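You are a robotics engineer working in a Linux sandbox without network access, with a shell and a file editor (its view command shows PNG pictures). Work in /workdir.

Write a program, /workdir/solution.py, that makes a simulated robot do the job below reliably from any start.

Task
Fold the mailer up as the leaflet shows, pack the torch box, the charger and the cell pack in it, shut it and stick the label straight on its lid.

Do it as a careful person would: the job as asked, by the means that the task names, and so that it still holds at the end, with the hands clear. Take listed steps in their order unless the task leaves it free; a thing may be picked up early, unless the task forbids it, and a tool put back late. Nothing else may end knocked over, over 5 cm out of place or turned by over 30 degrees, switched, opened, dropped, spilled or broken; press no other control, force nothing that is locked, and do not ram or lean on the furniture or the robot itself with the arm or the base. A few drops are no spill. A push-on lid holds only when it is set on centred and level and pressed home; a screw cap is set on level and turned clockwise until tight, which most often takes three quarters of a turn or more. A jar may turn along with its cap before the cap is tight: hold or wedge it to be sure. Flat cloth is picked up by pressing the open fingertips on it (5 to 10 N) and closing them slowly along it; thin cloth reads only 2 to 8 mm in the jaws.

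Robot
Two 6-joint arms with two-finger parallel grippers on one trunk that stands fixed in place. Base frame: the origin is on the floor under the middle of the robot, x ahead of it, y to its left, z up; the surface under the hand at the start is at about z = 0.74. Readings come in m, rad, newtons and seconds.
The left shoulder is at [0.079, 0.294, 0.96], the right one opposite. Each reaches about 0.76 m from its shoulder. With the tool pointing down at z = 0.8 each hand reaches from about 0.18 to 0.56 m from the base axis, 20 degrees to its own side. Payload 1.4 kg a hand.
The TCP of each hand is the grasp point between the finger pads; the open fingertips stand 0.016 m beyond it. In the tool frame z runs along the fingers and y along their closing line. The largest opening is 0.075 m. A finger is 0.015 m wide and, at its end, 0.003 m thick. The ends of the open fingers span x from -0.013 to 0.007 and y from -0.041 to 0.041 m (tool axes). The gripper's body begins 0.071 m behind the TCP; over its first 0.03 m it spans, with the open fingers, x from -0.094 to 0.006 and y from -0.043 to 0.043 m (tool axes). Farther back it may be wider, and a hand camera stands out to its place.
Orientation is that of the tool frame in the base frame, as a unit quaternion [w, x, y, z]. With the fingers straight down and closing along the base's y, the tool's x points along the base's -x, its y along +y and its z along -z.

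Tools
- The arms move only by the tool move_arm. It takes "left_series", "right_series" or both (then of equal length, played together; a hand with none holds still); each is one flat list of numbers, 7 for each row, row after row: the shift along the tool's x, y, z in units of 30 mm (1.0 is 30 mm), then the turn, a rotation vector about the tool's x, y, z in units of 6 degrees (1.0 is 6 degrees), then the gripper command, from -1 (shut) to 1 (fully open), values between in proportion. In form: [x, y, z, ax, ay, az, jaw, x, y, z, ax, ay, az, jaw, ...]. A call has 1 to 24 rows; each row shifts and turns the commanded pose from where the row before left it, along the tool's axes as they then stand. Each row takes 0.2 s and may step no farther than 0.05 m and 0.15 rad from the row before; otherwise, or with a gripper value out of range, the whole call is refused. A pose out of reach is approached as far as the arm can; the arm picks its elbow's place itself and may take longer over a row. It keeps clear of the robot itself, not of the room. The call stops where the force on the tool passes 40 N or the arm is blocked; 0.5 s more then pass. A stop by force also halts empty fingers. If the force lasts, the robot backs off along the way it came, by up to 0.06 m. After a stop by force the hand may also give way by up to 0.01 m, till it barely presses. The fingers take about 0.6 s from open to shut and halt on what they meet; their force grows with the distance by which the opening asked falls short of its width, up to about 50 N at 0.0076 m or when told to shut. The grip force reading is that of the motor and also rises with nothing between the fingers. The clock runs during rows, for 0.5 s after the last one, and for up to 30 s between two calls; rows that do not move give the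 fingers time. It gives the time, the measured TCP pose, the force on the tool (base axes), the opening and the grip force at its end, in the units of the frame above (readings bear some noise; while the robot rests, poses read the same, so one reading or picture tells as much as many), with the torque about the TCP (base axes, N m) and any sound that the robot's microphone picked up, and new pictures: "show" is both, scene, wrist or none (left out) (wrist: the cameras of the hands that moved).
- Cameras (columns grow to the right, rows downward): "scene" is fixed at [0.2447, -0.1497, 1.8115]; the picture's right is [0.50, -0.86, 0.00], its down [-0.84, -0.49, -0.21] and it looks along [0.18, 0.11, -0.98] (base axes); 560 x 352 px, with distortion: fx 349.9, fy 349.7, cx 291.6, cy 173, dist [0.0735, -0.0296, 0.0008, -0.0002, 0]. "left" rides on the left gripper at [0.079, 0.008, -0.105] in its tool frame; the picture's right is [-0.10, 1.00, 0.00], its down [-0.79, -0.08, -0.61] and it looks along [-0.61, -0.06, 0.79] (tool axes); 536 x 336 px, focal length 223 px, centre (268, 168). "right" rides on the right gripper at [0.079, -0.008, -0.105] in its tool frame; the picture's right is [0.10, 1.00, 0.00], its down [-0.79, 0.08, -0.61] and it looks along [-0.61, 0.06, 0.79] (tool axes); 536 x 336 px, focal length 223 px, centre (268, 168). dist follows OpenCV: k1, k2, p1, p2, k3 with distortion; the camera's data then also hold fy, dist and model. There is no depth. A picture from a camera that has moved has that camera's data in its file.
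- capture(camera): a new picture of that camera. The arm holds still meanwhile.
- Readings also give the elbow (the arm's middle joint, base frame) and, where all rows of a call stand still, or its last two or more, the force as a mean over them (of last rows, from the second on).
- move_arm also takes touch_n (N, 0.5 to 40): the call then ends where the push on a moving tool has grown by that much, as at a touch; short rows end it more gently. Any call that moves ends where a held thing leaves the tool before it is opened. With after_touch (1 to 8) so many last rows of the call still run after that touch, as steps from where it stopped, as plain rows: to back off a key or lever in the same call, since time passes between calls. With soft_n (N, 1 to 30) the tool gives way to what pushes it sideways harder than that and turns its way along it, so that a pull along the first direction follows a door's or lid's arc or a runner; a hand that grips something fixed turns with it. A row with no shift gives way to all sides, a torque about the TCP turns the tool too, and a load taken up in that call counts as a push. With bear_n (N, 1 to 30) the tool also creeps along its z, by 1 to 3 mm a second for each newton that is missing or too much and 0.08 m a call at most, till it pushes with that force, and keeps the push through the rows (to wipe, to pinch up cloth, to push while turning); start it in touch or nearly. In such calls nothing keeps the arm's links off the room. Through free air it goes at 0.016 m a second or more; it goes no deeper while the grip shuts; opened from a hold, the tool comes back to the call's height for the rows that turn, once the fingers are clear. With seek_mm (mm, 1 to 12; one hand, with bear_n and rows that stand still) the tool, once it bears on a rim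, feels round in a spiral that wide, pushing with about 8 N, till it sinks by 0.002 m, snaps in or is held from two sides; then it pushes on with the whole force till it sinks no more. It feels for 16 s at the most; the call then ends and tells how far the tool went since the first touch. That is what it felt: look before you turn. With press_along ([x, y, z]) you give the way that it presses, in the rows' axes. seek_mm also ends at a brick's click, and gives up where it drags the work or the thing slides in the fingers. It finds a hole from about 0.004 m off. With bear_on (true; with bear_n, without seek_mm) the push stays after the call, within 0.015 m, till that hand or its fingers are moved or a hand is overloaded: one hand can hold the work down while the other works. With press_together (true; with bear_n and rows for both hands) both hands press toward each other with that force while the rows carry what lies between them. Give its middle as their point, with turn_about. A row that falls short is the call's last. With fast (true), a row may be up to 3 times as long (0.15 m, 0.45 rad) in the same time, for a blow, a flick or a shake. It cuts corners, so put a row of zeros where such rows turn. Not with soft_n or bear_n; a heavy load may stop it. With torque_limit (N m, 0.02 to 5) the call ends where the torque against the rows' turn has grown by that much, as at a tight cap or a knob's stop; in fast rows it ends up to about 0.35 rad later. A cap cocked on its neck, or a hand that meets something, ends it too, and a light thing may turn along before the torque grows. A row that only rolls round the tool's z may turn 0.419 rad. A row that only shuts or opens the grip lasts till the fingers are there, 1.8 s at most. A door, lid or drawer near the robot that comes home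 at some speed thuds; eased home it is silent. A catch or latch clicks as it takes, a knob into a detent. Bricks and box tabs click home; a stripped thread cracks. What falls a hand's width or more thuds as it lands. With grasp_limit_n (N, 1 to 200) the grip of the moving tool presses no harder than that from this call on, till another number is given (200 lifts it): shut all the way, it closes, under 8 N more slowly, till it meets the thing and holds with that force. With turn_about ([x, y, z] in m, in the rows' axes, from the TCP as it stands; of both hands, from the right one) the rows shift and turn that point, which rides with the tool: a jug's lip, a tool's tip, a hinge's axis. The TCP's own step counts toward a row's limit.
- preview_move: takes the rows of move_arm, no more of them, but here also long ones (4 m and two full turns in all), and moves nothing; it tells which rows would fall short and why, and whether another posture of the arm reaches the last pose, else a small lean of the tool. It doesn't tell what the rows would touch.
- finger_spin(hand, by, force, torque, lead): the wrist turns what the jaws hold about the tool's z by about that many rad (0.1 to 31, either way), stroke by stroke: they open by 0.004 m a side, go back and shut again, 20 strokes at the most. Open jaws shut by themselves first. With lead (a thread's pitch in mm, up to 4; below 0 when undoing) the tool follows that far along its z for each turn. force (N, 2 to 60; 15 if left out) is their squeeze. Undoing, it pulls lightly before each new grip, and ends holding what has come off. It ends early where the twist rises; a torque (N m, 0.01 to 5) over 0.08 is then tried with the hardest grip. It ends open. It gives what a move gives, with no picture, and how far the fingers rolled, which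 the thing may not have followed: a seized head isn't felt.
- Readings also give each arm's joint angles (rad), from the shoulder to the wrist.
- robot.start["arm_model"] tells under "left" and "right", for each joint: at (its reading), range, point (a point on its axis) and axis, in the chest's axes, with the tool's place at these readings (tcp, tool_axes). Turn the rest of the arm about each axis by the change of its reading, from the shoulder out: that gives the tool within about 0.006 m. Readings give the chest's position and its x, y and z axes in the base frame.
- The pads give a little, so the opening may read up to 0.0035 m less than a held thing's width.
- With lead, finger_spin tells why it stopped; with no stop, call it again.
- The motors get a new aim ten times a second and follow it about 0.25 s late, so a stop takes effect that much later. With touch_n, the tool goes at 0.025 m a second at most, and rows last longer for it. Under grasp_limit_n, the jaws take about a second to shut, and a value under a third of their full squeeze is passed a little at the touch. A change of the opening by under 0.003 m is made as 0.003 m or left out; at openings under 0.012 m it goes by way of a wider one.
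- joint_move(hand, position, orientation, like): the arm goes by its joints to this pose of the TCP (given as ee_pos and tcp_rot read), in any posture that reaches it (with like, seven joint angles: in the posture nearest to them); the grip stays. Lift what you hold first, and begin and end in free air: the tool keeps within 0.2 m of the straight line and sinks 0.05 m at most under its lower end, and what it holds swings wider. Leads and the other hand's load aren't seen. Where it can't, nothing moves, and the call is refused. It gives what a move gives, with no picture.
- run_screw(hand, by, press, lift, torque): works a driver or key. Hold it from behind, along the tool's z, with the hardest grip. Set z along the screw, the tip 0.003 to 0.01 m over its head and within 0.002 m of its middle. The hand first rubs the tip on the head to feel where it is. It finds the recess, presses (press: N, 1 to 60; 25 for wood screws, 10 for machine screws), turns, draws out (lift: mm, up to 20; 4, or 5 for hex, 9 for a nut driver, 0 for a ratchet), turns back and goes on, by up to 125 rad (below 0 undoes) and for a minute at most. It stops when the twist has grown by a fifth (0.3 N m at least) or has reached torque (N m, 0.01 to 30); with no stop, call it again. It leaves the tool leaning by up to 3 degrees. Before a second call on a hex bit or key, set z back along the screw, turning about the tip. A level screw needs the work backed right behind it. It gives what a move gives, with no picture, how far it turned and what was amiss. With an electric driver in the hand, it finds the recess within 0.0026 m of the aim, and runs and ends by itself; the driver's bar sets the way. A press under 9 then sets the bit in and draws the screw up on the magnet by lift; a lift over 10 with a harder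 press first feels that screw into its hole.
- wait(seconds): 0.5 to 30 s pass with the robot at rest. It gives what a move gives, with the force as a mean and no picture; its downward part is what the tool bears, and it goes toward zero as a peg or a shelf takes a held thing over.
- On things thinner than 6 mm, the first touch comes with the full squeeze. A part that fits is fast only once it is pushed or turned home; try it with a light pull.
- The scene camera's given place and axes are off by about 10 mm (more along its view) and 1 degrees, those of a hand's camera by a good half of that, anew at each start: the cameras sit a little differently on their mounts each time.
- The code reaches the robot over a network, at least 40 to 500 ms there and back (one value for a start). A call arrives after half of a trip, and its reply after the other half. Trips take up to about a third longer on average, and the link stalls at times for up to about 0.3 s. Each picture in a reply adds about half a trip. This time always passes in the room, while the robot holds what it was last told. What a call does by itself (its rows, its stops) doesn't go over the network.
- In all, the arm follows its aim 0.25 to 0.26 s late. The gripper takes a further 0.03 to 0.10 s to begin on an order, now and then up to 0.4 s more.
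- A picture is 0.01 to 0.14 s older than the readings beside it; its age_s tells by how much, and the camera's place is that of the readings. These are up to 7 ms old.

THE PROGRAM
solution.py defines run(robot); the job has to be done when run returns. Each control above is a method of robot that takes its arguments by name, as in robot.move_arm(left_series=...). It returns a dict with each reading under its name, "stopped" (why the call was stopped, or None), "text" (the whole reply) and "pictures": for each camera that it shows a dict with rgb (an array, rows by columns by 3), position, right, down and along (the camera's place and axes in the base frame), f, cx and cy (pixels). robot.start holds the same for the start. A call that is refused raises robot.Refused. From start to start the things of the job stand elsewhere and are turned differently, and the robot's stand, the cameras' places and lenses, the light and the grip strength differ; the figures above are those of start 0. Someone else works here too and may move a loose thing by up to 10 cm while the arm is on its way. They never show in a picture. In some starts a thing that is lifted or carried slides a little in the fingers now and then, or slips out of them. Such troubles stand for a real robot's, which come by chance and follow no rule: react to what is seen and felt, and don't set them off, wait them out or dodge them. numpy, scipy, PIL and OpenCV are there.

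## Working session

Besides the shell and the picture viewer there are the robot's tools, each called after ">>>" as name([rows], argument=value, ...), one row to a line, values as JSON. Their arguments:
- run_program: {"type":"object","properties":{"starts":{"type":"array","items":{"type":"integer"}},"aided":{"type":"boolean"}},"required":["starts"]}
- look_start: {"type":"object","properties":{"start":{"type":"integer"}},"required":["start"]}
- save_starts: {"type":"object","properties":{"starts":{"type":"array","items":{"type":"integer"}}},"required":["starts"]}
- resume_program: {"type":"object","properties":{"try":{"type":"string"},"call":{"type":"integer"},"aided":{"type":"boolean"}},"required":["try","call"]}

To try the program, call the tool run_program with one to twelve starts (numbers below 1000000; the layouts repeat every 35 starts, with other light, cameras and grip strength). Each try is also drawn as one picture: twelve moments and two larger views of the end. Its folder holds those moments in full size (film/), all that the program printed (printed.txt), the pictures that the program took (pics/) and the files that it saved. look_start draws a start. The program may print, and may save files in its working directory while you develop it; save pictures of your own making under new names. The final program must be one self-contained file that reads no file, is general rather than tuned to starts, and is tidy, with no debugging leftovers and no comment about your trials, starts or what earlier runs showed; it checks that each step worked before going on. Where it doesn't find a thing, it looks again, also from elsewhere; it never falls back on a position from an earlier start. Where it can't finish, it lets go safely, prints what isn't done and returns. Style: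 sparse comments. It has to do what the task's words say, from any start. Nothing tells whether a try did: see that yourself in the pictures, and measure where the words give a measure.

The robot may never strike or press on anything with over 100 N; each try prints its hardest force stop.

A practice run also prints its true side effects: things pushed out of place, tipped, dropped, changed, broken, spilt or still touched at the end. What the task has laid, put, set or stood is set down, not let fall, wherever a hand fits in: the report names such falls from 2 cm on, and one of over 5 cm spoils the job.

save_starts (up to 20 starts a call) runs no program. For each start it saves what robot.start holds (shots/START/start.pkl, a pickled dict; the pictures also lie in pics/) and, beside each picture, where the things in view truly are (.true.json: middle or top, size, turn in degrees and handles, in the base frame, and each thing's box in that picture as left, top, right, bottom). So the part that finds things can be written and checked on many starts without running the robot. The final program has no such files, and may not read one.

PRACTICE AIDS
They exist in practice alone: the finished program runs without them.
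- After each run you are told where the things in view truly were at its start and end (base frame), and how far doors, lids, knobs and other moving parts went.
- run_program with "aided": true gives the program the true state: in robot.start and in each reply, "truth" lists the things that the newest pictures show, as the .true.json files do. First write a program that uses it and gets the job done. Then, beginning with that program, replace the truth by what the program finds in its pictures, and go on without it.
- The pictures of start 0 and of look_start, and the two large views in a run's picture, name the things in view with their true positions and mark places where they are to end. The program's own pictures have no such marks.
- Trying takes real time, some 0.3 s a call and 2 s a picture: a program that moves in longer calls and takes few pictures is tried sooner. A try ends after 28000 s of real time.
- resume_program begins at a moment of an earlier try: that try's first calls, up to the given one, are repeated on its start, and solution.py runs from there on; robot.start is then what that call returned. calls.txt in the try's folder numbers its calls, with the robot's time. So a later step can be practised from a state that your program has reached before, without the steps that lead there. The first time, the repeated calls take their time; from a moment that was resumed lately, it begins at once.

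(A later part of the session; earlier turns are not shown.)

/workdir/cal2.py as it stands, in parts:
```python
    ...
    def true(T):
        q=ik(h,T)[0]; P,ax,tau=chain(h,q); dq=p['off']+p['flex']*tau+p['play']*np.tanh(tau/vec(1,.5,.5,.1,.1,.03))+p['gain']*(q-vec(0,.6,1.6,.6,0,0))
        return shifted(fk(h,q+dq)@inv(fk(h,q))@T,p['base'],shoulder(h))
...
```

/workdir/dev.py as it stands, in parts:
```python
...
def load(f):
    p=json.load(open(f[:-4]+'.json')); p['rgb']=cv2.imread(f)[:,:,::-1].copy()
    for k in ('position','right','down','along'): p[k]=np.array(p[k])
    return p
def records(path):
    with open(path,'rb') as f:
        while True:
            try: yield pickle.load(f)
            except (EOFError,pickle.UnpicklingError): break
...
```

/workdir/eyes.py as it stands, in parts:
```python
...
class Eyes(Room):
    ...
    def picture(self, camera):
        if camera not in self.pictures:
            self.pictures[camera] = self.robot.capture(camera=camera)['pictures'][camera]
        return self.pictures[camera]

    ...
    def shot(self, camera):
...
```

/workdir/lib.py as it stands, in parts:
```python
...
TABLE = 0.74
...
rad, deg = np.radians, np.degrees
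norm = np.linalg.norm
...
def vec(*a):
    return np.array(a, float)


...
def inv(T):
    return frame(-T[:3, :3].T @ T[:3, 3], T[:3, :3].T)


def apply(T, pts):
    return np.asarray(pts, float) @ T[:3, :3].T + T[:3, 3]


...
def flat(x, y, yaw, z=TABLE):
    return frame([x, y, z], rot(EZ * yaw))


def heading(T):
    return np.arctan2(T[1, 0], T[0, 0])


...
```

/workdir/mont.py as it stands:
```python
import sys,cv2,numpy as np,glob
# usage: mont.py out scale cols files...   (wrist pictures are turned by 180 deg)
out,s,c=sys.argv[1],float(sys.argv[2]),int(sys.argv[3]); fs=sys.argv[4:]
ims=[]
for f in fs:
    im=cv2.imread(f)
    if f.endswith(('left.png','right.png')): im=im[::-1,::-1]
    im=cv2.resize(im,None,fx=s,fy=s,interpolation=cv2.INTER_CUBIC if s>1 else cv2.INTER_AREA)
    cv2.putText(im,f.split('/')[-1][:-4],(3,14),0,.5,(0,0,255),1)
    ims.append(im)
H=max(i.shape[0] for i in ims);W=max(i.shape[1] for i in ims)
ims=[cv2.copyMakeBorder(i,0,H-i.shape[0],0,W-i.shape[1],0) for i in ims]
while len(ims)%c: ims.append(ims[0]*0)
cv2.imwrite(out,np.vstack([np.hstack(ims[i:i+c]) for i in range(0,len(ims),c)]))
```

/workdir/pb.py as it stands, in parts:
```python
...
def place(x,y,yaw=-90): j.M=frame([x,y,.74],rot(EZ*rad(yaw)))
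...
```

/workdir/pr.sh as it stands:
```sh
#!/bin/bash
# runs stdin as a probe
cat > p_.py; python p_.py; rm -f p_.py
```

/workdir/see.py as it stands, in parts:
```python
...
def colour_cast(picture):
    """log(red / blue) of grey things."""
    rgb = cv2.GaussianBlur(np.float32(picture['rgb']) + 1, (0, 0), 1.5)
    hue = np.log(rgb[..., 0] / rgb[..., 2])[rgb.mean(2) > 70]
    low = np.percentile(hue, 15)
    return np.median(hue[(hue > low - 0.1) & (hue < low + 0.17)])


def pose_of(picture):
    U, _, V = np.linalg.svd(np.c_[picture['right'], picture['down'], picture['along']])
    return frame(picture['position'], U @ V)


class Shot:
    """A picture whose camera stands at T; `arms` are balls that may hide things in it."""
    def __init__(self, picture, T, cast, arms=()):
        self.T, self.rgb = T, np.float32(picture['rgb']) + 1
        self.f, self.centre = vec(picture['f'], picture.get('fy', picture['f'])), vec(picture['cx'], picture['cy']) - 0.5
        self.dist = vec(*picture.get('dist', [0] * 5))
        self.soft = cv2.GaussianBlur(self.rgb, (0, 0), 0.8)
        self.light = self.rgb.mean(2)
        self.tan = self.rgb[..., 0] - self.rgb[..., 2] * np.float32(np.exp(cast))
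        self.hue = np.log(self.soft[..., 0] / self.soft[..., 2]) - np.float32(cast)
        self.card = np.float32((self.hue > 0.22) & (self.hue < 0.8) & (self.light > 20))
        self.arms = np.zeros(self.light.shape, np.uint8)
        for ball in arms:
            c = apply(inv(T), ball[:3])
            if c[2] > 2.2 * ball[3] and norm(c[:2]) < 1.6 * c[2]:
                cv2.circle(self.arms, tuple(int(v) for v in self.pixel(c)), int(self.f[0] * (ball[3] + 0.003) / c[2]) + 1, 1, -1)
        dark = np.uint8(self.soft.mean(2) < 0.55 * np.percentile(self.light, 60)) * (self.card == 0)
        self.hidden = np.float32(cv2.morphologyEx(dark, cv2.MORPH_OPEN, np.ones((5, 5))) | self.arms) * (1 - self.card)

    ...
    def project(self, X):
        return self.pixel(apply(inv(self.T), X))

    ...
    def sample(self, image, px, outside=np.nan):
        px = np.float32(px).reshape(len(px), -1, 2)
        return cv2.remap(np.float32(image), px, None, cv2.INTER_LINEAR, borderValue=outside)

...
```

```bash
cd /workdir; for s in 1 6 31 21; do echo "--- $s"; cut -c1-420 runs/099_start$s/log.txt; done
```

```text
--- 1
#3 blank 0.8732 195 0.8298 |  (411 55 -83)
#3 leaflet (842 8 -90) (413 60 -84) | = (411 55 -83)
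148 0.9136; 163 0.9314; 189 0.9043; 109 0.8651; 182 0.91; 115 0.9504; 113 0.9417; 182 0.8585; 171 0.9243; 116 0.9062; 139 0.9329; 154 0.8953; #30 blank 0.8732 197 0.8383 | = (411 55 -83)
137 0.8059; 155 0.8611; 128 0.9078; 132 0.9496; 131 0.8973; 35 0.6604; 170 0.9189; 108 0.8571; 102 0.9623; 188 0.8584; 140 0.9272; 146 0.9542; #61 blank 0.874 200 0.8511 | = (411 55 -83)
#61 calibrated 23 0.8178 [0.317 0.501 -0.0237 2.15 -2.82 -0.451] [-0.889 -0.00439 0.358 3.42 0.864 1.08] | = (411 55 -83)
#61 M (401 50 -84) | = (411 55 -83)
== cal #61 t=150 real=188 cpu=12
#82 touch l -0.8723 tip 2 4 2 F -0 -0 2 w0.0 | = (411 55 -83)
#87 touch l 0.9414 tip 4 1 4 F 0 -1 2 w0.0 | = (413 53 -83)
#92 touch l -0.5205 tip -0 -1 2 F -2 -1 5 w0.0 | = (413 53 -83)
#101 touch r -0.7072 tip -1 -1 2 F 1 -2 3 w0.0 | = (413 53 -83)
#105 touch r 1.148 tip -3 4 4 F 0 0 3 w0.0 | = (413 54 -83)
#110 touch r -0.1059 tip -1 2 3 F 1 -2 3 w0.0 | = (413 54 -83)
== end #111 t=262 real=332 cpu=14
--- 6
#3 blank 0.9021 178 0.8683 |  (436 -74 82)
#3 leaflet (796 34 -77) (428 -66 81) | = (436 -74 82)
45 0.2848; 119 0.8947; 131 0.8675; 37 0.3426; 87 0.6744; 141 0.9156; 58 0.7436; 110 0.8527; 119 0.875; 104 0.5876; 33 0.2276; 104 0.8455; #32 blank 0.9026 177 0.8676 | = (436 -74 82)
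95 0.8482; 157 0.9075; 134 0.9054; 155 0.9012; 141 0.8981; 140 0.9655; 120 0.8333; 87 0.9062; 78 0.907; 87 0.8208; 123 0.8367; 164 0.8159; #59 blank 0.9016 176 0.8544 | = (436 -74 82)
111 0.9407; 210 0.8607; 180 0.8696; 33 0.2538; 71 0.6174; 153 0.9; 133 0.816; 116 0.8406; 91 0.8125; 138 0.8734; 73 0.7604; 156 0.8715; #86 blank 0.8993 175 0.8495 | = (436 -74 82)
#86 calibrated 29 0.8869 [-0.474 0.444 -0.35 -3.55 -0.77 6.13] [-1.12 1.22 0.305 -1.58 0.798 -2.41] | = (436 -74 82)
#86 M (446 -79 81) | = (436 -74 82)
== cal #86 t=190 real=255 cpu=17
#111 touch l 0.3496 tip -4 -3 3 F 1 1 2 w0.0 | = (437 -76 82)
#115 touch l 0.1487 tip -1 -1 3 F 1 1 3 w0.0 | = (437 -76 82)
#123 touch r -0.6153 tip 3 -2 2 F -3 2 4 w0.0 | = (437 -76 82)
#128 touch r 1.775 tip 6 -1 5 F -1 1 2 w0.0 | = (438 -75 82)
#133 touch r 0.463 tip 0 -1 3 F -1 1 4 w0.0 | = (438 -75 82)
== end #134 t=297 real=385 cpu=19
--- 31
   ! #2 stopped in row 20 (right hand): the arm was blocked (forearm on something outside); the commanded pose is now the measured one
   ! #3 stopped in row 4 (right hand): the arm was blocked (forearm on something outside); the commanded pose is now the measured one
   ! #4 stopped in row 5 (right hand): the arm was blocked (forearm on something outside); the commanded pose is now the measured one
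#5 blank 0.8124 163 0.7799 |  (265 117 -83)
#5 leaflet (734 297 -88) (274 133 -82) | = (265 117 -83)
144 0.9664; 153 0.9387; 120 0.9023; 70 0.8046; 111 0.888; 145 0.8951; 120 0.9231; 106 0.9381; 110 0.9565; 96 0.9143; 91 0.9286; 103 0.8803; #34 blank 0.8074 162 0.7751 | = (265 117 -83)
107 0.6369; 109 0.6124; 157 0.882; 148 0.908; 180 0.9474; 138 0.965; 99 0.9706; 59 0.8551; 136 0.9067; 177 0.9219; 142 0.8304; 148 0.6549;    ! #60 stopped in row 10 (right hand): the arm was blocked; the commanded pose is now the measured one
   ! #61 stopped in row 6 (right hand): the arm was blocked; the commanded pose is now the measured one
   ! #62 stopped in row 8 (right hand): the arm was blocked; the commanded pose is now the measured one
#63 blank 0.8107 152 0.7273 | = (265 117 -83)
152 0.8736; 95 0.9135; 85 0.9341; 97 0.8362; 148 0.908; 119 0.8947; 95 0.8962; 105 0.9813; 91 0.7647; 121 0.9098; 79 0.8404; 95 0.9223; #93 blank 0.8099 161 0.774 | = (265 117 -83)
69 0.552; 132 0.9167; 118 0.9516; 181 0.9526; 122 0.9683; 137 0.9195; 84 0.9767; 72 0.7742; 119 0.9084; 37 0.2782; 158 0.798; 110 0.9322;    ! #120 stopped in row 4 (right hand): the arm was blocked (forearm on something outside); the commanded pose is now the measured one
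   ! #121 stopped in row 5 (right hand): the arm was blocked; the commanded pose is now the measured one
   ! #122 stopped in row 3 (right hand): the arm was blocked; the commanded pose is now the measured one
#123 blank 0.8073 164 0.781 | = (265 117 -83)
145 0.9177; 110 0.9483; 115 0.9426; 151 0.8935; 105 0.8678; 100 0.885; 125 0.9328; 119 0.9084; 103 0.8879; 82 0.8913; 111 0.888; 79 0.9186; #150 blank 0.8079 164 0.781 | = (265 117 -83)
#150 calibrated 22 0.8253 [-1.17 0.797 -0.163 -3.19 -0.0892 -1.52] [-2.39 1.18 -0.235 2.3 3.03 -2.79] | = (265 117 -83)
#150 M (273 113 -84) | = (265 117 -83)
== cal #150 t=307 real=434 cpu=25
   ! #169 stopped in row 15 (right hand): the arm was blocked (forearm on something outside); the commanded pose is now the measured one
   ! #170 stopped in row 5 (right hand): the arm was blocked (forearm on something outside); the commanded pose is now the measured one
   ! #171 stopped in row 5 (right hand): the arm was blocked (forearm on something outside); the commanded pose is now the measured one
   ! #172 stopped in row 9 (right hand): the arm was blocked (forearm on something outside); the commanded pose is now the measured one
#176 touch l -1.427 tip 2 1 2 F -2 -0 8 w0.0 | = (265 117 -83)
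#184 touch r -0.5276 tip -0 2 2 F 5 -2 5 w0.0 | = (265 117 -83)
== end #185 t=377 real=519 cpu=26
--- 21
#3 blank 0.8827 190 0.8155 |  (473 -128 -32)
#3 leaflet (822 46 -93) (462 -142 -33) | = (473 -128 -32)
127 0.8881; 82 0.8039; 128 0.8767; 111 0.888; 117 0.8931; 96 0.9057; 108 0.8372; 136 0.85; 113 0.8898; 149 0.8765; 170 0.8808; 134 0.8323; #31 blank 0.883 191 0.8197 | = (473 -128 -32)
147 0.9363; 169 0.9185; 104 0.8889; 133 0.95; 155 0.9568; 166 0.9171; 136 0.9379; 132 0.9429; 136 0.8831; 173 0.9105; 117 0.8931; 149 0.949; #59 blank 0.8826 189 0.8112 | = (473 -128 -32)
#59 calibrated 24 0.7947 [0.705 0.905 0.149 0.831 -0.843 3.63] [0.381 -0.282 -0.135 -0.197 0.185 2.45] | = (473 -128 -32)
#59 M (470 -123 -31) | = (473 -128 -32)
== cal #59 t=129 real=172 cpu=13
#85 touch l 3.493 tip 8 -2 6 F 3 -0 0 w0.0 | = (473 -129 -32)
#93 touch r 0.6889 tip 1 2 4 F -1 -1 3 w0.0 | = (473 -129 -32)
#97 touch r 3.211 tip 3 6 6 F -1 -0 4 w0.0 | = (474 -129 -32)
#101 touch r 1.777 tip 1 1 5 F -1 -2 5 w0.0 | = (474 -129 -32)
== end #102 t=212 real=279 cpu=14
```

```bash
cd /workdir; ls runs/099_start31/film; python mont.py v/m.png 1.0 3 runs/099_start31/pics/000_scene.png $(ls runs/099_start31/pics/*scene.png | sed -n 2p) $(ls runs/099_start31/film/* | sed -n '1p;2p;5p;12p'); ./pr.sh <<'E'
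import pickle,numpy as np
print([ (i,np.round(pickle.load(open(f'shots/{i}/start.pkl','rb'))['pictures']['scene']['position'],2).tolist()) for i in range(35)])
E
```

```text
00_0s.png
01_23s.png
02_39s.png
03_66s.png
04_90s.png
05_116s.png
06_131s.png
07_170s.png
08_212s.png
09_261s.png
10_307s.png
11_377s.png
[(0, [0.24, -0.15, 1.81]), (1, [0.25, -0.22, 1.83]), (2, [0.16, -0.11, 1.77]), (3, [0.25, -0.16, 1.72]), (4, [0.27, -0.11, 1.76]), (5, [0.15, 0.11, 1.81]), (6, [0.2, -0.22, 1.83]), (7, [0.36, 0.25, 1.81]), (8, [0.25, -0.05, 1.86]), (9, [0.11, -0.08, 1.77]), (10, [-0.02, -0.14, 2.16]), (11, [0.14, -0.08, 2.12]), (12, [0.31, -0.11, 1.84]), (13, [0.28, -0.25, 1.78]), (14, [0.04, -0.18, 2.13]), (15, [0.12, -0.29, 1.8]), (16, [0.26, -0.26, 1.77]), (17, [0.12, -0.23, 1.82]), (18, [0.31, 0.44, 1.78]), (19, [0.12, -0.18, 1.82]), (20, [0.27, -0.12, 1.8]), (21, [0.3, 0.06, 1.77]), (22, [0.29, -0.21, 1.8]), (23, [0.26, -0.22, 1.82]), (24, [0.22, -0.32, 1.79]), (25, [0.07, -0.04, 1.76]), (26, [0.15, -0.25, 1.79]), (27, [0.1, -0.35, 1.68]), (28, [0.13, -0.24, 1.78]), (29, [0.13, 0.29, 2.1]), (30, [0.25, -0.04, 1.8]), (31, [0.08, -0.02, 1.76]), (32, [0.02, 0.34, 2.11]), (33, [0.19, 0.1, 1.81]), (34, [0.34, 0.02, 1.75])]
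```

View /workdir/v/m.png

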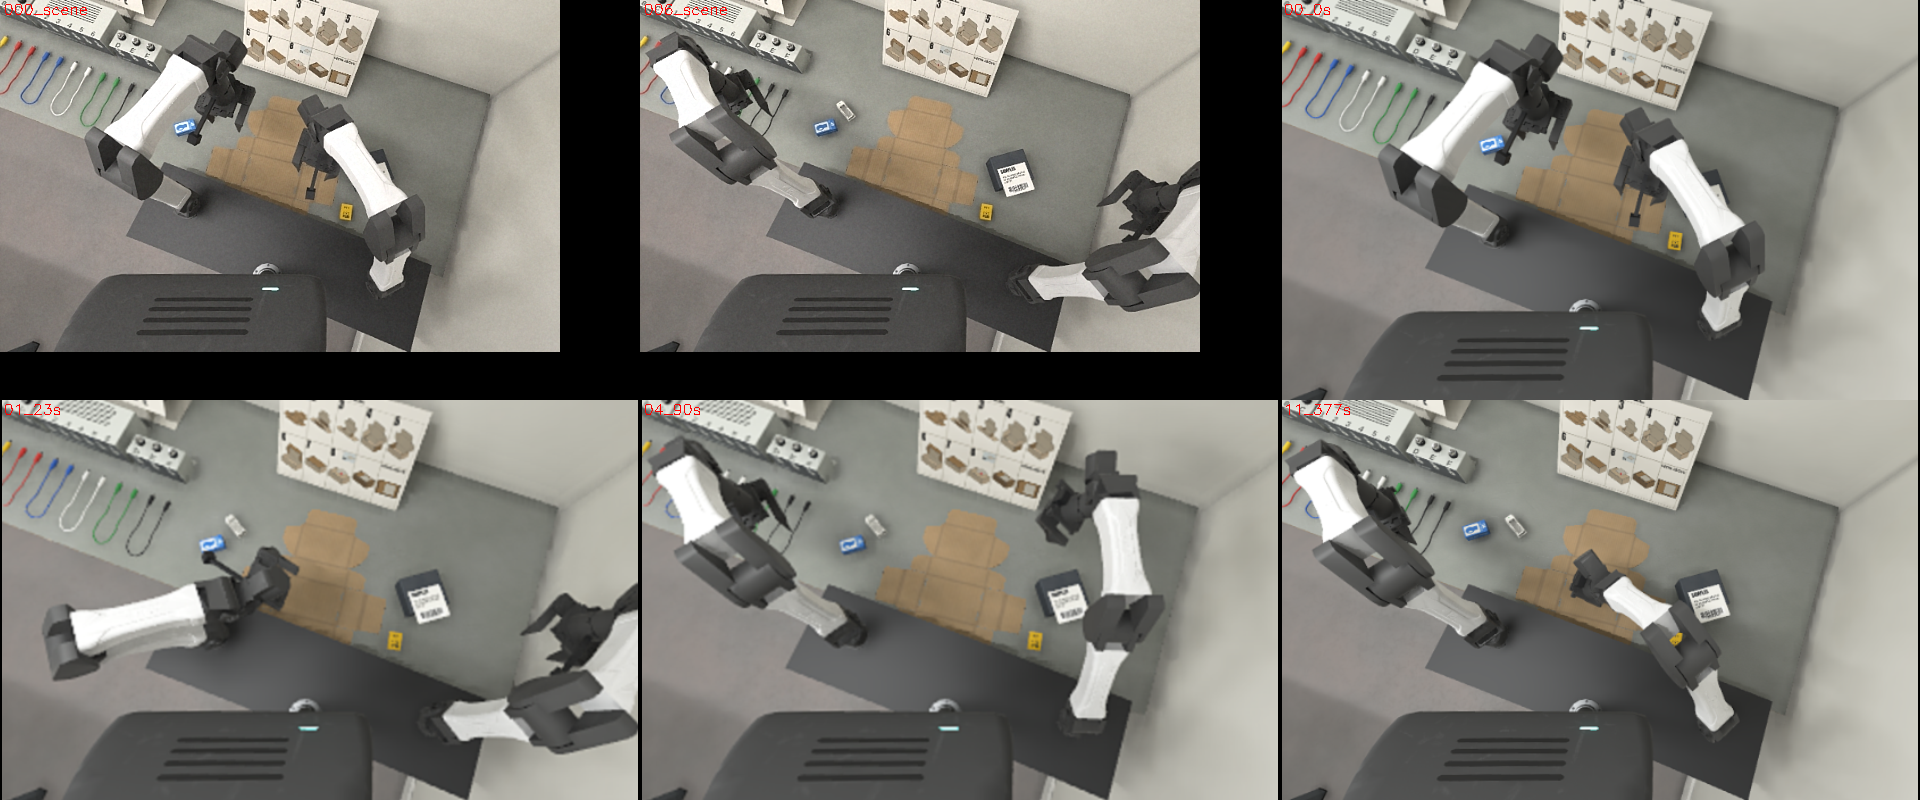

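```bash
cd /workdir
cat >> dev.py <<'E'
def looks(run,kind=None):
    for r in records(f'runs/{run}/looks.pkl'):
        if kind and r['kind'] not in kind: continue
        r['run']=run; r['cams']=[s[0] for s in r['shots']]
        r['shots']=[Shot({**s[1],'rgb':cv2.imdecode(s[1]['rgb'],1)},*s[2:]) for s in r['shots']]
        yield r
E
./pr.sh <<'E'
from dev import *
ims=[]
for name in ('charger','torch box','cell pack'):
  n=0
  for run in ('099_start1','099_start6','099_start31','099_start21'):
    for r in looks(run):
        if r['kind']=='hover' and r['name']!=name or name not in r['known']: continue
        s=r['shots'][0]; c=r['known'][name]['centre']; p=s.project(np.array(c)); d=apply(inv(s.T),c)[2]; h=int(.075*s.f[0]/d)
        im=cv2.getRectSubPix(np.uint8(s.rgb-1)[:,:,::-1].copy(),(2*h,2*h),tuple(map(float,p)))
        if n<(12 if name=='charger' else 6): ims.append(cv2.resize(im,(260,260),interpolation=cv2.INTER_CUBIC)); n+=1
ims+=[ims[0]*0]*(-len(ims)%6)
cv2.imwrite('v/m.png',np.vstack([np.hstack(ims[i:i+6]) for i in range(0,len(ims),6)]))
E
```

```text
(no output)
```

View /workdir/v/m.png

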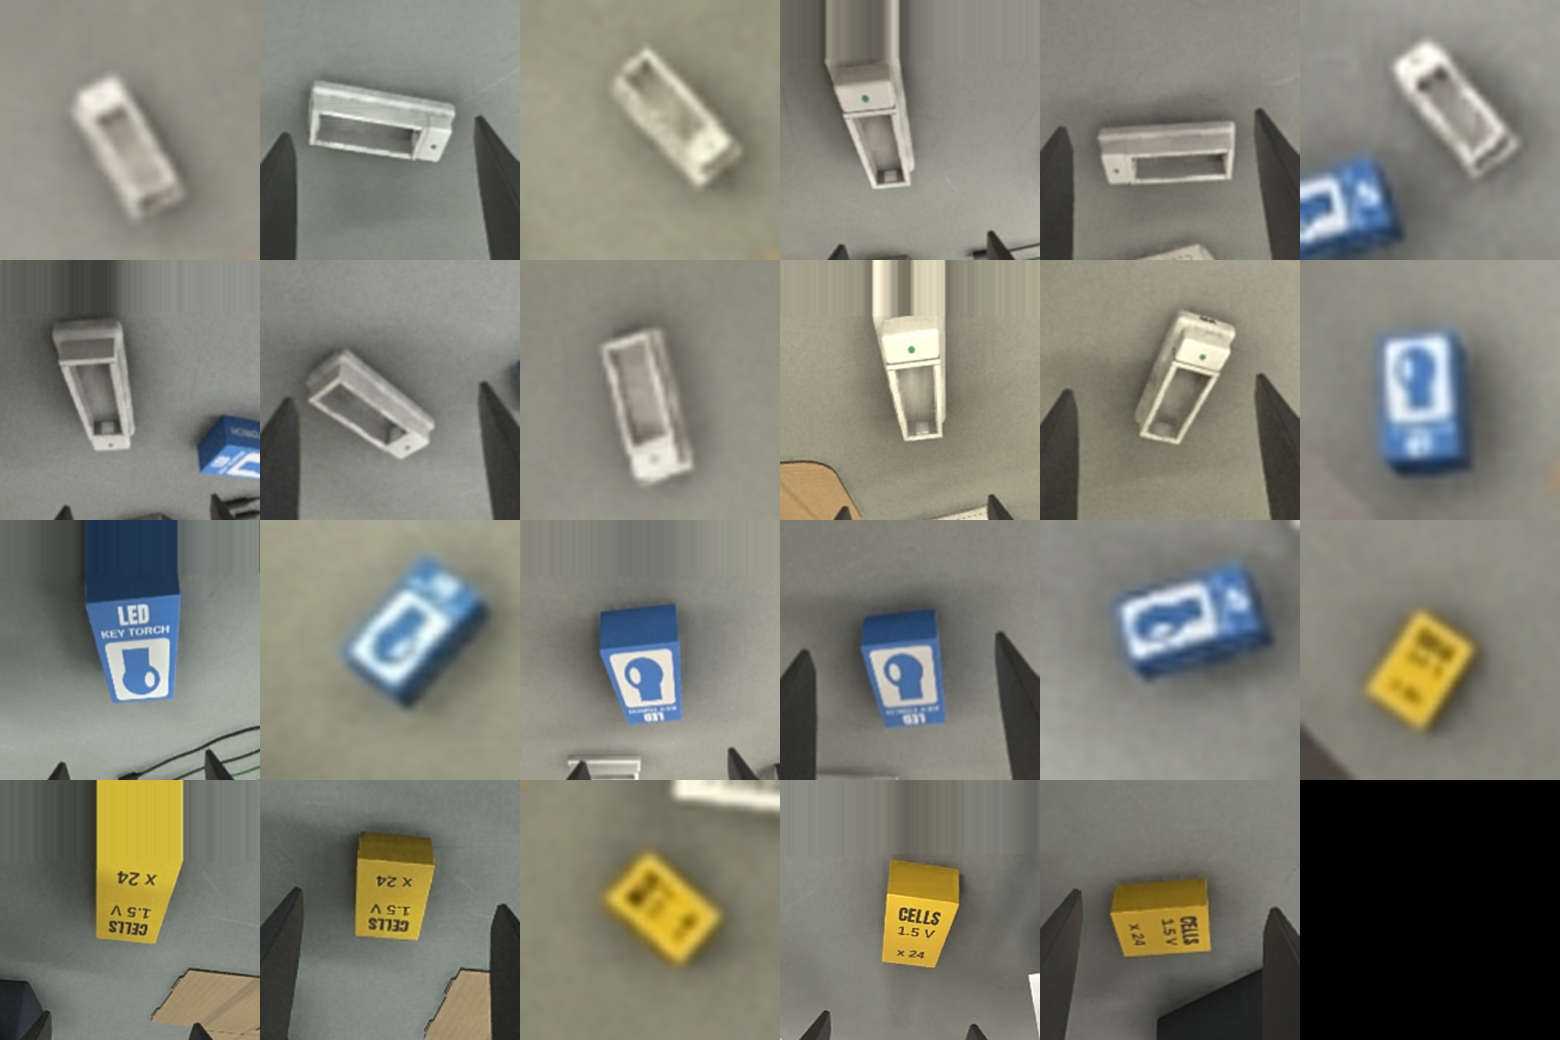

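```bash
cd /workdir; cat >> see.py <<'E'


def slab(width, length, *heights):
    return [(a * width / 2000, b * length / 2000, z / 1000) for a in (-1, 1) for b in (-1, 1) for z in heights]


SHAPE = {'torch box': vec(*slab(40, 72, 0, 26)), 'cell pack': vec(*slab(36, 52, 0, 24)),
         'charger': vec(*slab(32, 80, 9), *slab(26, 78, 22)), 'label': vec(*slab(95, 95, 0))}
WAYS = np.c_[np.cos(np.arange(24) * np.pi / 12), np.sin(np.arange(24) * np.pi / 12)]


def colour_mask(shot, name):
    if name == 'torch box':
        return (shot.hue < -0.5) & (shot.light > 12)
    if name == 'cell pack':
        return shot.hue > 0.95
    size = shot.light.shape[::-1]
    light = np.where(shot.hidden > 0, np.median(shot.light[shot.hidden == 0]), shot.light)
    small = np.uint8(np.minimum(cv2.resize(light, None, fx=0.25, fy=0.25, interpolation=cv2.INTER_AREA), 255))
    ground = cv2.resize(cv2.medianBlur(small, 21 if shot.T[2, 3] > 1.4 else 45), size)
    return (shot.light > 1.23 * ground) & (np.abs(shot.hue) < 0.25) & (shot.arms == 0)


def sightings(shot, name, level):
    """Each patch that may be the thing, standing at `level`: its misfit (m) and place."""
    mask = cv2.morphologyEx(np.uint8(colour_mask(shot, name)), cv2.MORPH_CLOSE, np.ones((3, 3)))
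    shape, found = SHAPE[name], []
    for contour in cv2.findContours(mask, cv2.RETR_EXTERNAL, cv2.CHAIN_APPROX_NONE)[0]:
        px = np.float32(contour[:, 0])
        spot = np.float32(shot.ground(px, level + shape[:, 2].mean())[:, :2])
        (x, y), sides, _ = cv2.minAreaRect(spot)
        if not (0.5 < max(sides) / np.ptp(shape[:, 1]) < 2.2 and min(sides) > 0.4 * np.ptp(shape[:, 0]) and 0.12 < x < 0.85 and abs(y) < 0.72):
            continue
        extent = px @ WAYS.T
        ends = px[extent.argmax(0)]
        clear = shot.sample(shot.hidden, ends + 3 * WAYS, 1)[:, 0] < 0.5
        if clear.sum() < 14:
            continue

        def misfit(p):
            off = (shot.project(apply(flat(*p[:3], level), shape)) @ WAYS.T).max(0) + p[3] - extent.max(0)
            return np.r_[np.where(clear, off, np.minimum(off, 0)), 3 * (p[3] + 0.4)]
        best = min((least_squares(misfit, [x, y, yaw, 0], x_scale=[0.001, 0.001, 0.03, 1], loss='soft_l1', max_nfev=15)
                    for yaw in (0, 1, 2)), key=lambda o: o.cost)
        P = flat(*best.x[:3], level)
        found.append((best.fun.std() * apply(inv(shot.T), P[:3, 3])[2] / shot.f[0], P))
    return sorted(found, key=lambda f: f[0])
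E
./pr.sh <<'E'
from dev import *
for name in ('charger','torch box','cell pack','label'):
  print(name)
  for run in ('099_start1','099_start6','099_start31','099_start21'):
    for r in looks(run):
        if r['kind']=='hover' and r['name']!=name.replace('label','feeder') or name not in r['known']: continue
        s=r['shots'][0]; t=r['known'][name]; f=sightings(s,name,TABLE+.075*(name=='label')); per=90 if name=='label' else 180
        print('  ',run[-7:],r['cams'][0][0],*['| %.1f: %.0f %.0f %.0f'%(e*1000,*((P[:2,3]-t['centre'][:2])*1000),(deg(heading(P))-t['yaw']+per/2)%per-per/2) for e,P in f[:3]])
E
./pr.sh <<'E'
from dev import *
for name in ('charger','torch box','cell pack','label'):
  good=[];other=[];miss=[]
  for i in range(35):
    p=load(f'shots/{i}/pics/000_scene.png'); s=Shot(p,pose_of(p),colour_cast(p)); T={t['name']:t for t in json.load(open(f'shots/{i}/pics/000_scene.true.json'))['things']}
    hit=False
    for e,P in sightings(s,name,TABLE+.075*(name=='label')):
        if name in T and norm(P[:2,3]-T[name]['centre'][:2])<.045: good.append(e*1000); hit=True
        elif e<.004: other.append('%d:%.1f(%.2f,%.2f)'%(i,e*1000,*P[:2,3]))
    if name in T and not hit: miss.append(i)
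  print(name,np.round(sorted(good),1),'\n  other',*other,'\n  miss',miss)
E
```

```text
charger
   _start1 s | 2.5: -9 -5 -3 | 18.9: 23 293 18 | 19.1: -127 -694 -54
   _start1 l | 0.9: -6 -5 -1 | 6.6: 143 319 -90
   _start6 s | 2.8: 15 -6 -7 | 18.8: 15 -639 -40
   _start6 l | 3.5: 17 -3 -2 | 6.2: -210 463 29 | 9.7: -163 91 -56
   _start6 l | 2.3: 22 -3 10 | 3.4: 282 350 -84
   start31 s | 9.7: 230 -1045 -15 | 9.8: 24 10 -18 | 11.4: 12 -26 -19
   start31 l | 1.0: 281 -71 -53 | 1.5: 17 -4 -2 | 6.3: -43 148 68
   start31 l | 5.7: 28 6 3 | 9.3: -34 126 80
   start21 s | 1.9: -6 7 3 | 4.5: 206 -973 19 | 11.8: 104 301 -58
   start21 l
   start21 l | 1.2: -4 7 2 | 2.4: 264 385 24 | 7.0: -127 -136 77
torch box
   _start1 s | 7.2: -10 -13 -25
   _start1 l | 13.5: 16 26 5
   _start6 s | 6.1: 23 -8 16
   _start6 l | 0.5: 20 -4 -0 | 13.9: 35 -5 7
   _start6 l | 0.8: 19 -3 0 | 14.1: 27 -5 5
   start31 s | 7.4: 19 -10 6
   start31 l | 1.5: 26 -12 -2 | 14.5: 38 -14 4
   start31 l
   start21 s | 11.1: 9 27 87
   start21 l | 0.4: -3 6 1 | 13.9: 4 18 16
   start21 l | 0.6: -3 6 1 | 14.2: 5 -9 13
cell pack
   _start1 s | 3.8: -12 -4 -3
   _start1 r | 1.1: -14 -3 -2
   _start1 r | 1.2: -15 -3 -1
   _start6 s | 4.1: 4 -5 0
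   _start6 r | 0.7: 4 -8 -1
   _start6 r | 1.0: 6 -5 -0
   start31 s | 3.9: 3 -1 -1
   start31 r | 6.9: 19 -0 85
   start21 s | 3.6: -0 7 -0
   start21 r | 1.3: -0 5 1
   start21 r | 1.4: -1 4 1
label
   _start1 s | 1.0: -13 -4 -1 | 7.5: 130 926 -17
   _start1 r | 0.7: -14 -7 -1
   _start6 s | 0.7: 4 -6 -1 | 15.7: 107 908 35 | 23.3: -117 1038 -17
   _start6 r | 0.5: 7 -7 -1
   start31 s | 0.7: -1 -4 -1 | 10.2: 236 -358 -41
   start31 r | 0.4: -2 -7 -2 | 5.1: 78 509 3 | 8.3: 214 679 26
   start21 s | 1.0: -0 7 -1 | 5.4: 49 936 -24
   start21 r | 0.4: 3 5 -0
charger [ 0.8  1.3  1.3  1.6  1.6  1.8  1.9  2.1  2.2  2.2  2.4  2.5  2.5  2.6  2.6  2.7  2.8  3.   3.2  3.4  7.6 11.7] 
  other 8:3.1(0.73,0.67) 30:3.8(0.63,0.71) 
  miss [0, 5, 8, 10, 13, 14, 15, 22, 25, 26, 30, 31, 34]
torch box [ 4.6  5.   5.1  5.8  6.   6.3  6.5  6.6  7.2  7.4  8.6 10.4 10.4 10.6 11.2 11.4 11.5 11.7 11.8 12.7] 
  other 15:3.0(0.52,0.22) 
  miss [0, 1, 4, 5, 7, 12, 15, 16, 17, 20, 22, 23, 24, 26, 29, 30]
cell pack [ 2.2  2.2  2.4  2.5  2.7  3.2  3.3  3.4  3.4  3.6  3.6  3.6  3.7  3.9  3.9  4.   4.   4.1  4.1  4.2  4.3  4.7  4.9  5.   5.8  6.8  7.6 10. ] 
  other 
  miss [8, 9, 10, 18, 21, 25, 29]
label [0.2 0.4 0.5 0.5 0.6 0.6 0.6 0.6 0.7 0.7 0.7 0.8 0.8 0.8 0.8 0.8 0.9 0.9 1.  1.  1.  1.1 1.3 1.3] 
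  other 22:4.0(0.57,0.71) 
  miss [0, 9, 10, 11, 14, 15, 16, 21, 25, 29, 31]
```

```bash
cd /workdir; ./pr.sh <<'E'
from dev import *
ims=[]
for name in ('charger','torch box','cell pack'):
  n=0
  for run in ('099_start1','099_start6','099_start31','099_start21'):
    for r in looks(run):
        if r['kind']=='hover' and r['name']!=name or name not in r['known']: continue
        s=r['shots'][0]; c=r['known'][name]['centre']; p=s.project(np.array(c)); d=apply(inv(s.T),c)[2]; h=int(.075*s.f[0]/d)
        if r['kind']=='hover' and (p.min()<h*.7 or p[1]>336-h*.7): continue
        cut=lambda a:cv2.resize(cv2.getRectSubPix(a,(2*h+1,2*h+1),tuple(map(float,np.round(p)))),(200,200),interpolation=cv2.INTER_NEAREST)
        m=np.uint8(colour_mask(s,name))*255
        if n<8: ims.append(np.vstack([cut(np.uint8(s.rgb-1)[:,:,::-1].copy()),cut(cv2.merge([m,m,np.uint8(s.hidden*255)]))])); n+=1
  ims+=[ims[0]*0]*(-len(ims)%8)
cv2.imwrite('v/m.png',np.vstack([np.hstack(ims[i:i+8]) for i in range(0,len(ims),8)]))
E
```

```text
(no output)
```

View /workdir/v/m.png

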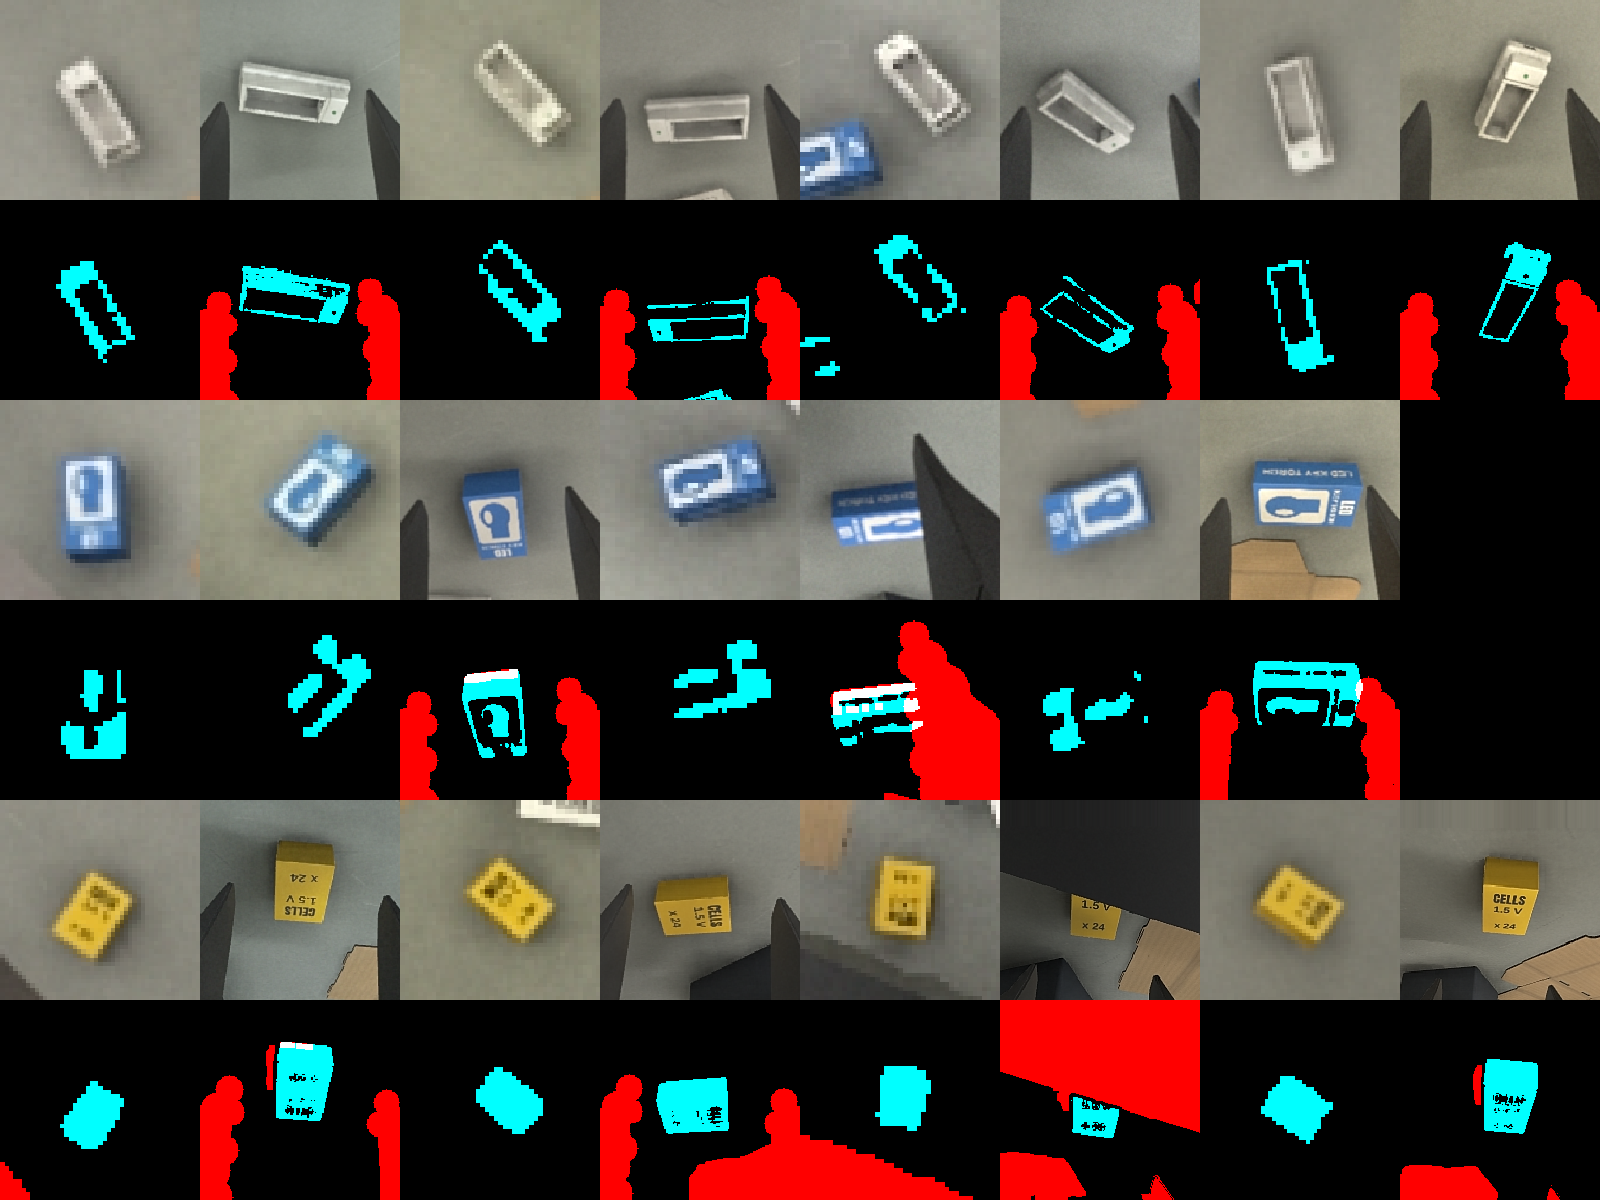

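```bash
cd /workdir; python - <<'E'
s=open('see.py').read()
s=s[:s.index('def colour_mask')]+'''def colour_mask(shot, name):
    if name == 'torch box':
        return (shot.hue < -0.25) & (shot.light > 25)
    if name == 'cell pack':
        return (shot.soft[..., 2] * np.exp(shot.cast / 2) < 0.57 * shot.soft[..., 1]) & (shot.hue > 0.6) & (shot.light > 25)
    light = np.where(shot.hidden > 0, np.median(shot.light[shot.hidden == 0]), shot.light)
    small = np.uint8(np.minimum(cv2.resize(light, None, fx=0.25, fy=0.25, interpolation=cv2.INTER_AREA), 255))
    ground = cv2.resize(cv2.medianBlur(small, 21 if shot.far else 45), light.shape[::-1])
    return (shot.light > (1.17 if name == 'charger' else 1.23) * ground) & (np.abs(shot.hue) < 0.2) & (shot.arms == 0)


def patches(mask, reach):
    """The pixels of each group of marks; single specks are left out."""
    _, labels, stats, _ = cv2.connectedComponentsWithStats(np.uint8(mask))
    mask = mask & (stats[labels, cv2.CC_STAT_AREA] > 3)
    _, labels, stats, _ = cv2.connectedComponentsWithStats(cv2.dilate(np.uint8(mask), np.ones((reach, reach))))
    return [np.argwhere((labels == k) & mask)[:, ::-1] for k in np.flatnonzero(stats[:, cv2.CC_STAT_AREA] > 50)[1:]]


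def sightings(shot, name, level):
    """Each patch that may be the thing, standing at `level`: its misfit (m) and place, best first."""
    shape, found = SHAPE[name], []
    for patch in patches(colour_mask(shot, name), 2 if shot.far or name == 'label' else 5):
        px = np.float32(cv2.convexHull(np.int32(patch))[:, 0])
        (x, y), sides, _ = cv2.minAreaRect(np.float32(shot.ground(px, level + shape[:, 2].mean())[:, :2]))
        if not (0.6 < max(sides) / np.ptp(shape[:, 1]) < 2.2 and min(sides) > 0.5 * np.ptp(shape[:, 0]) and 0.12 < x < 0.8 and abs(y) < 0.7):
            continue
        extent = px @ WAYS.T
        ends = px[extent.argmax(0)]
        clear = shot.sample(shot.arms, ends + 3 * WAYS, 1)[:, 0] < 0.5
        if clear.sum() < 14:
            continue

        def misfit(p):
            off = (shot.project(apply(flat(*p[:3], level), shape)) @ WAYS.T).max(0) + p[3] - extent.max(0)
            return np.r_[np.where(clear, off, np.minimum(off, 0)), 1.5 * (p[3] + 0.4)]
        best = min((least_squares(misfit, [x, y, yaw, 0], x_scale=[0.001, 0.001, 0.03, 1], loss='soft_l1', max_nfev=15)
                    for yaw in (0, 1, 2)), key=lambda o: o.cost)
        P = flat(*best.x[:3], level)
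        found.append((np.sqrt(np.mean(best.fun ** 2)) * apply(inv(shot.T), P[:3, 3])[2] / shot.f[0], P))
    return sorted(found, key=lambda f: f[0])
'''
s=s.replace("        self.T, self.rgb = T, np.float32(picture['rgb']) + 1\n","        self.T, self.rgb, self.cast, self.far = T, np.float32(picture['rgb']) + 1, cast, T[2, 3] > 1.4\n")
open('see.py','w').write(s)
E
cat > ti.py <<'E'
from dev import *
for name in ('charger','torch box','cell pack','label'):
  print(name)
  for run in ('099_start1','099_start6','099_start31','099_start21'):
    o=''
    for r in looks(run):
        if r['kind']=='hover' and r['name']!=name.replace('label','feeder') or name not in r['known']: continue
        s=r['shots'][0]; t=r['known'][name]; f=sightings(s,name,TABLE+.075*(name=='label')); per=90 if name=='label' else 180
        o+='   '+r['cams'][0][0]+''.join(' | %.1f: %.0f %.0f %.0f'%(e*1000,*((P[:2,3]-t['centre'][:2])*1000),(deg(heading(P))-t['yaw']+per/2)%per-per/2) for e,P in f[:2] if e<.006)
    print(run[-7:],o)
for name in ('charger','torch box','cell pack','label'):
  good=[];other=[];miss=[];ye=[]
  for i in range(35):
    p=load(f'shots/{i}/pics/000_scene.png'); s=Shot(p,pose_of(p),colour_cast(p)); T={t['name']:t for t in json.load(open(f'shots/{i}/pics/000_scene.true.json'))['things']}
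    hit=False; per=90 if name=='label' else 180
    for e,P in sightings(s,name,TABLE+.075*(name=='label')):
        if name in T and norm(P[:2,3]-T[name]['centre'][:2])<.045: good.append(e*1000); hit=True; ye.append((deg(heading(P))-T[name]['yaw']+per/2)%per-per/2)
        elif e<.004: other.append('%d:%.1f(%.2f,%.2f)'%(i,e*1000,*P[:2,3]))
    if name in T and not hit: miss.append(i)
  o=np.argsort(good); print(name,*['%.1f/%.0f'%(good[k],ye[k]) for k in o],'\n  other',*other,'\n  miss',miss)
E
python ti.py
```

```text
charger
_start1    s | 2.0: -10 -5 -4   l | 1.0: -6 -5 -1
_start6    s | 2.4: 14 -6 -6   l | 3.2: 14 -2 -8   l | 0.9: 17 -4 2
start31    s | 2.1: 16 -6 -4   l | 0.7: 283 -71 -53 | 3.5: 17 -1 -4   l | 1.7: 18 -4 -2
start21    s | 1.7: -6 8 5   l   l | 1.2: -4 7 3
torch box
_start1    s | 1.0: -7 -3 -4   l
_start6    s | 1.5: 18 -3 -0   l | 0.4: 20 -4 -0   l | 0.6: 19 -3 -0
start31    s | 1.5: 20 -5 -6   l | 0.8: 23 -10 -1   l
start21    s | 1.2: -4 5 1   l | 0.4: -4 6 1   l | 0.4: -3 6 1
cell pack
_start1    s | 1.9: -12 -4 -2   r   r | 0.5: -14 -3 -1
_start6    s | 1.5: 4 -5 0   r | 0.4: 4 -8 -1   r | 0.5: 6 -5 -0
start31    s | 1.7: 2 -2 -1   r | 3.5: 18 -0 85
start21    s | 1.8: 0 6 -1   r | 0.6: -0 5 1   r | 0.7: -1 4 1
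label
_start1    s | 1.0: -13 -4 -1   r | 0.5: -14 -7 -1
_start6    s | 0.7: 4 -6 -1   r | 0.4: 7 -7 -1
start31    s | 0.6: -1 -4 -2   r | 0.4: -2 -7 -2
start21    s | 1.0: -1 7 -1 | 4.0: 50 936 -24   r | 0.2: 3 5 -0
charger 0.7/2 0.9/2 1.0/-2 1.0/-1 1.0/-0 1.1/1 1.1/-4 1.2/3 1.4/-1 1.7/-1 1.7/-4 1.7/0 1.8/4 1.8/-2 1.9/2 2.2/1 2.2/-4 2.3/4 2.4/-7 2.5/5 3.8/-1 4.9/-0 5.1/-14 
  other 15:3.8(0.24,0.35) 16:3.6(0.33,0.33) 17:3.9(0.23,-0.53) 19:3.0(0.23,-0.49) 20:3.8(0.53,-0.65) 
  miss [0, 5, 8, 10, 13, 14, 15, 22, 24, 25, 31, 34]
torch box 0.9/-0 1.1/2 1.1/-0 1.1/-1 1.1/-2 1.2/1 1.2/-1 1.3/0 1.3/-1 1.3/1 1.5/-1 1.5/-1 1.5/-3 1.6/2 1.9/7 2.1/3 2.2/1 3.5/1 3.9/8 4.9/-9 5.1/88 5.4/61 5.4/-10 5.5/4 5.7/-16 5.7/-76 6.2/28 6.6/50 6.6/-66 
  other 15:1.2(0.52,0.22) 
  miss [0, 12, 15, 17, 23, 26]
cell pack 1.0/3 1.0/2 1.3/-0 1.3/-0 1.3/0 1.3/1 1.4/2 1.4/4 1.5/-4 1.5/-1 1.6/-1 1.6/-7 1.6/-2 1.6/-1 1.6/-1 1.7/2 1.7/1 1.7/2 1.8/-1 1.8/5 1.9/-3 1.9/5 2.0/-1 2.2/-4 2.4/9 4.0/-86 4.1/75 4.5/34 4.7/-0 5.1/-86 5.4/-30 
  other 
  miss [8, 9, 10, 25]
label 0.2/0 0.4/1 0.5/0 0.5/2 0.6/1 0.6/-0 0.6/-1 0.6/-1 0.6/0 0.6/-0 0.6/0 0.7/-0 0.7/-1 0.7/-1 0.8/0 0.8/0 0.8/0 0.8/0 0.9/-0 0.9/-1 0.9/0 1.0/-0 1.0/1 1.0/-1 1.0/-0 1.0/-1 1.1/-1 1.3/1 7.0/1 8.1/6 
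  other 25:3.8(0.66,0.68) 33:2.7(0.67,0.61) 
  miss [9, 11, 25, 29, 31]
```

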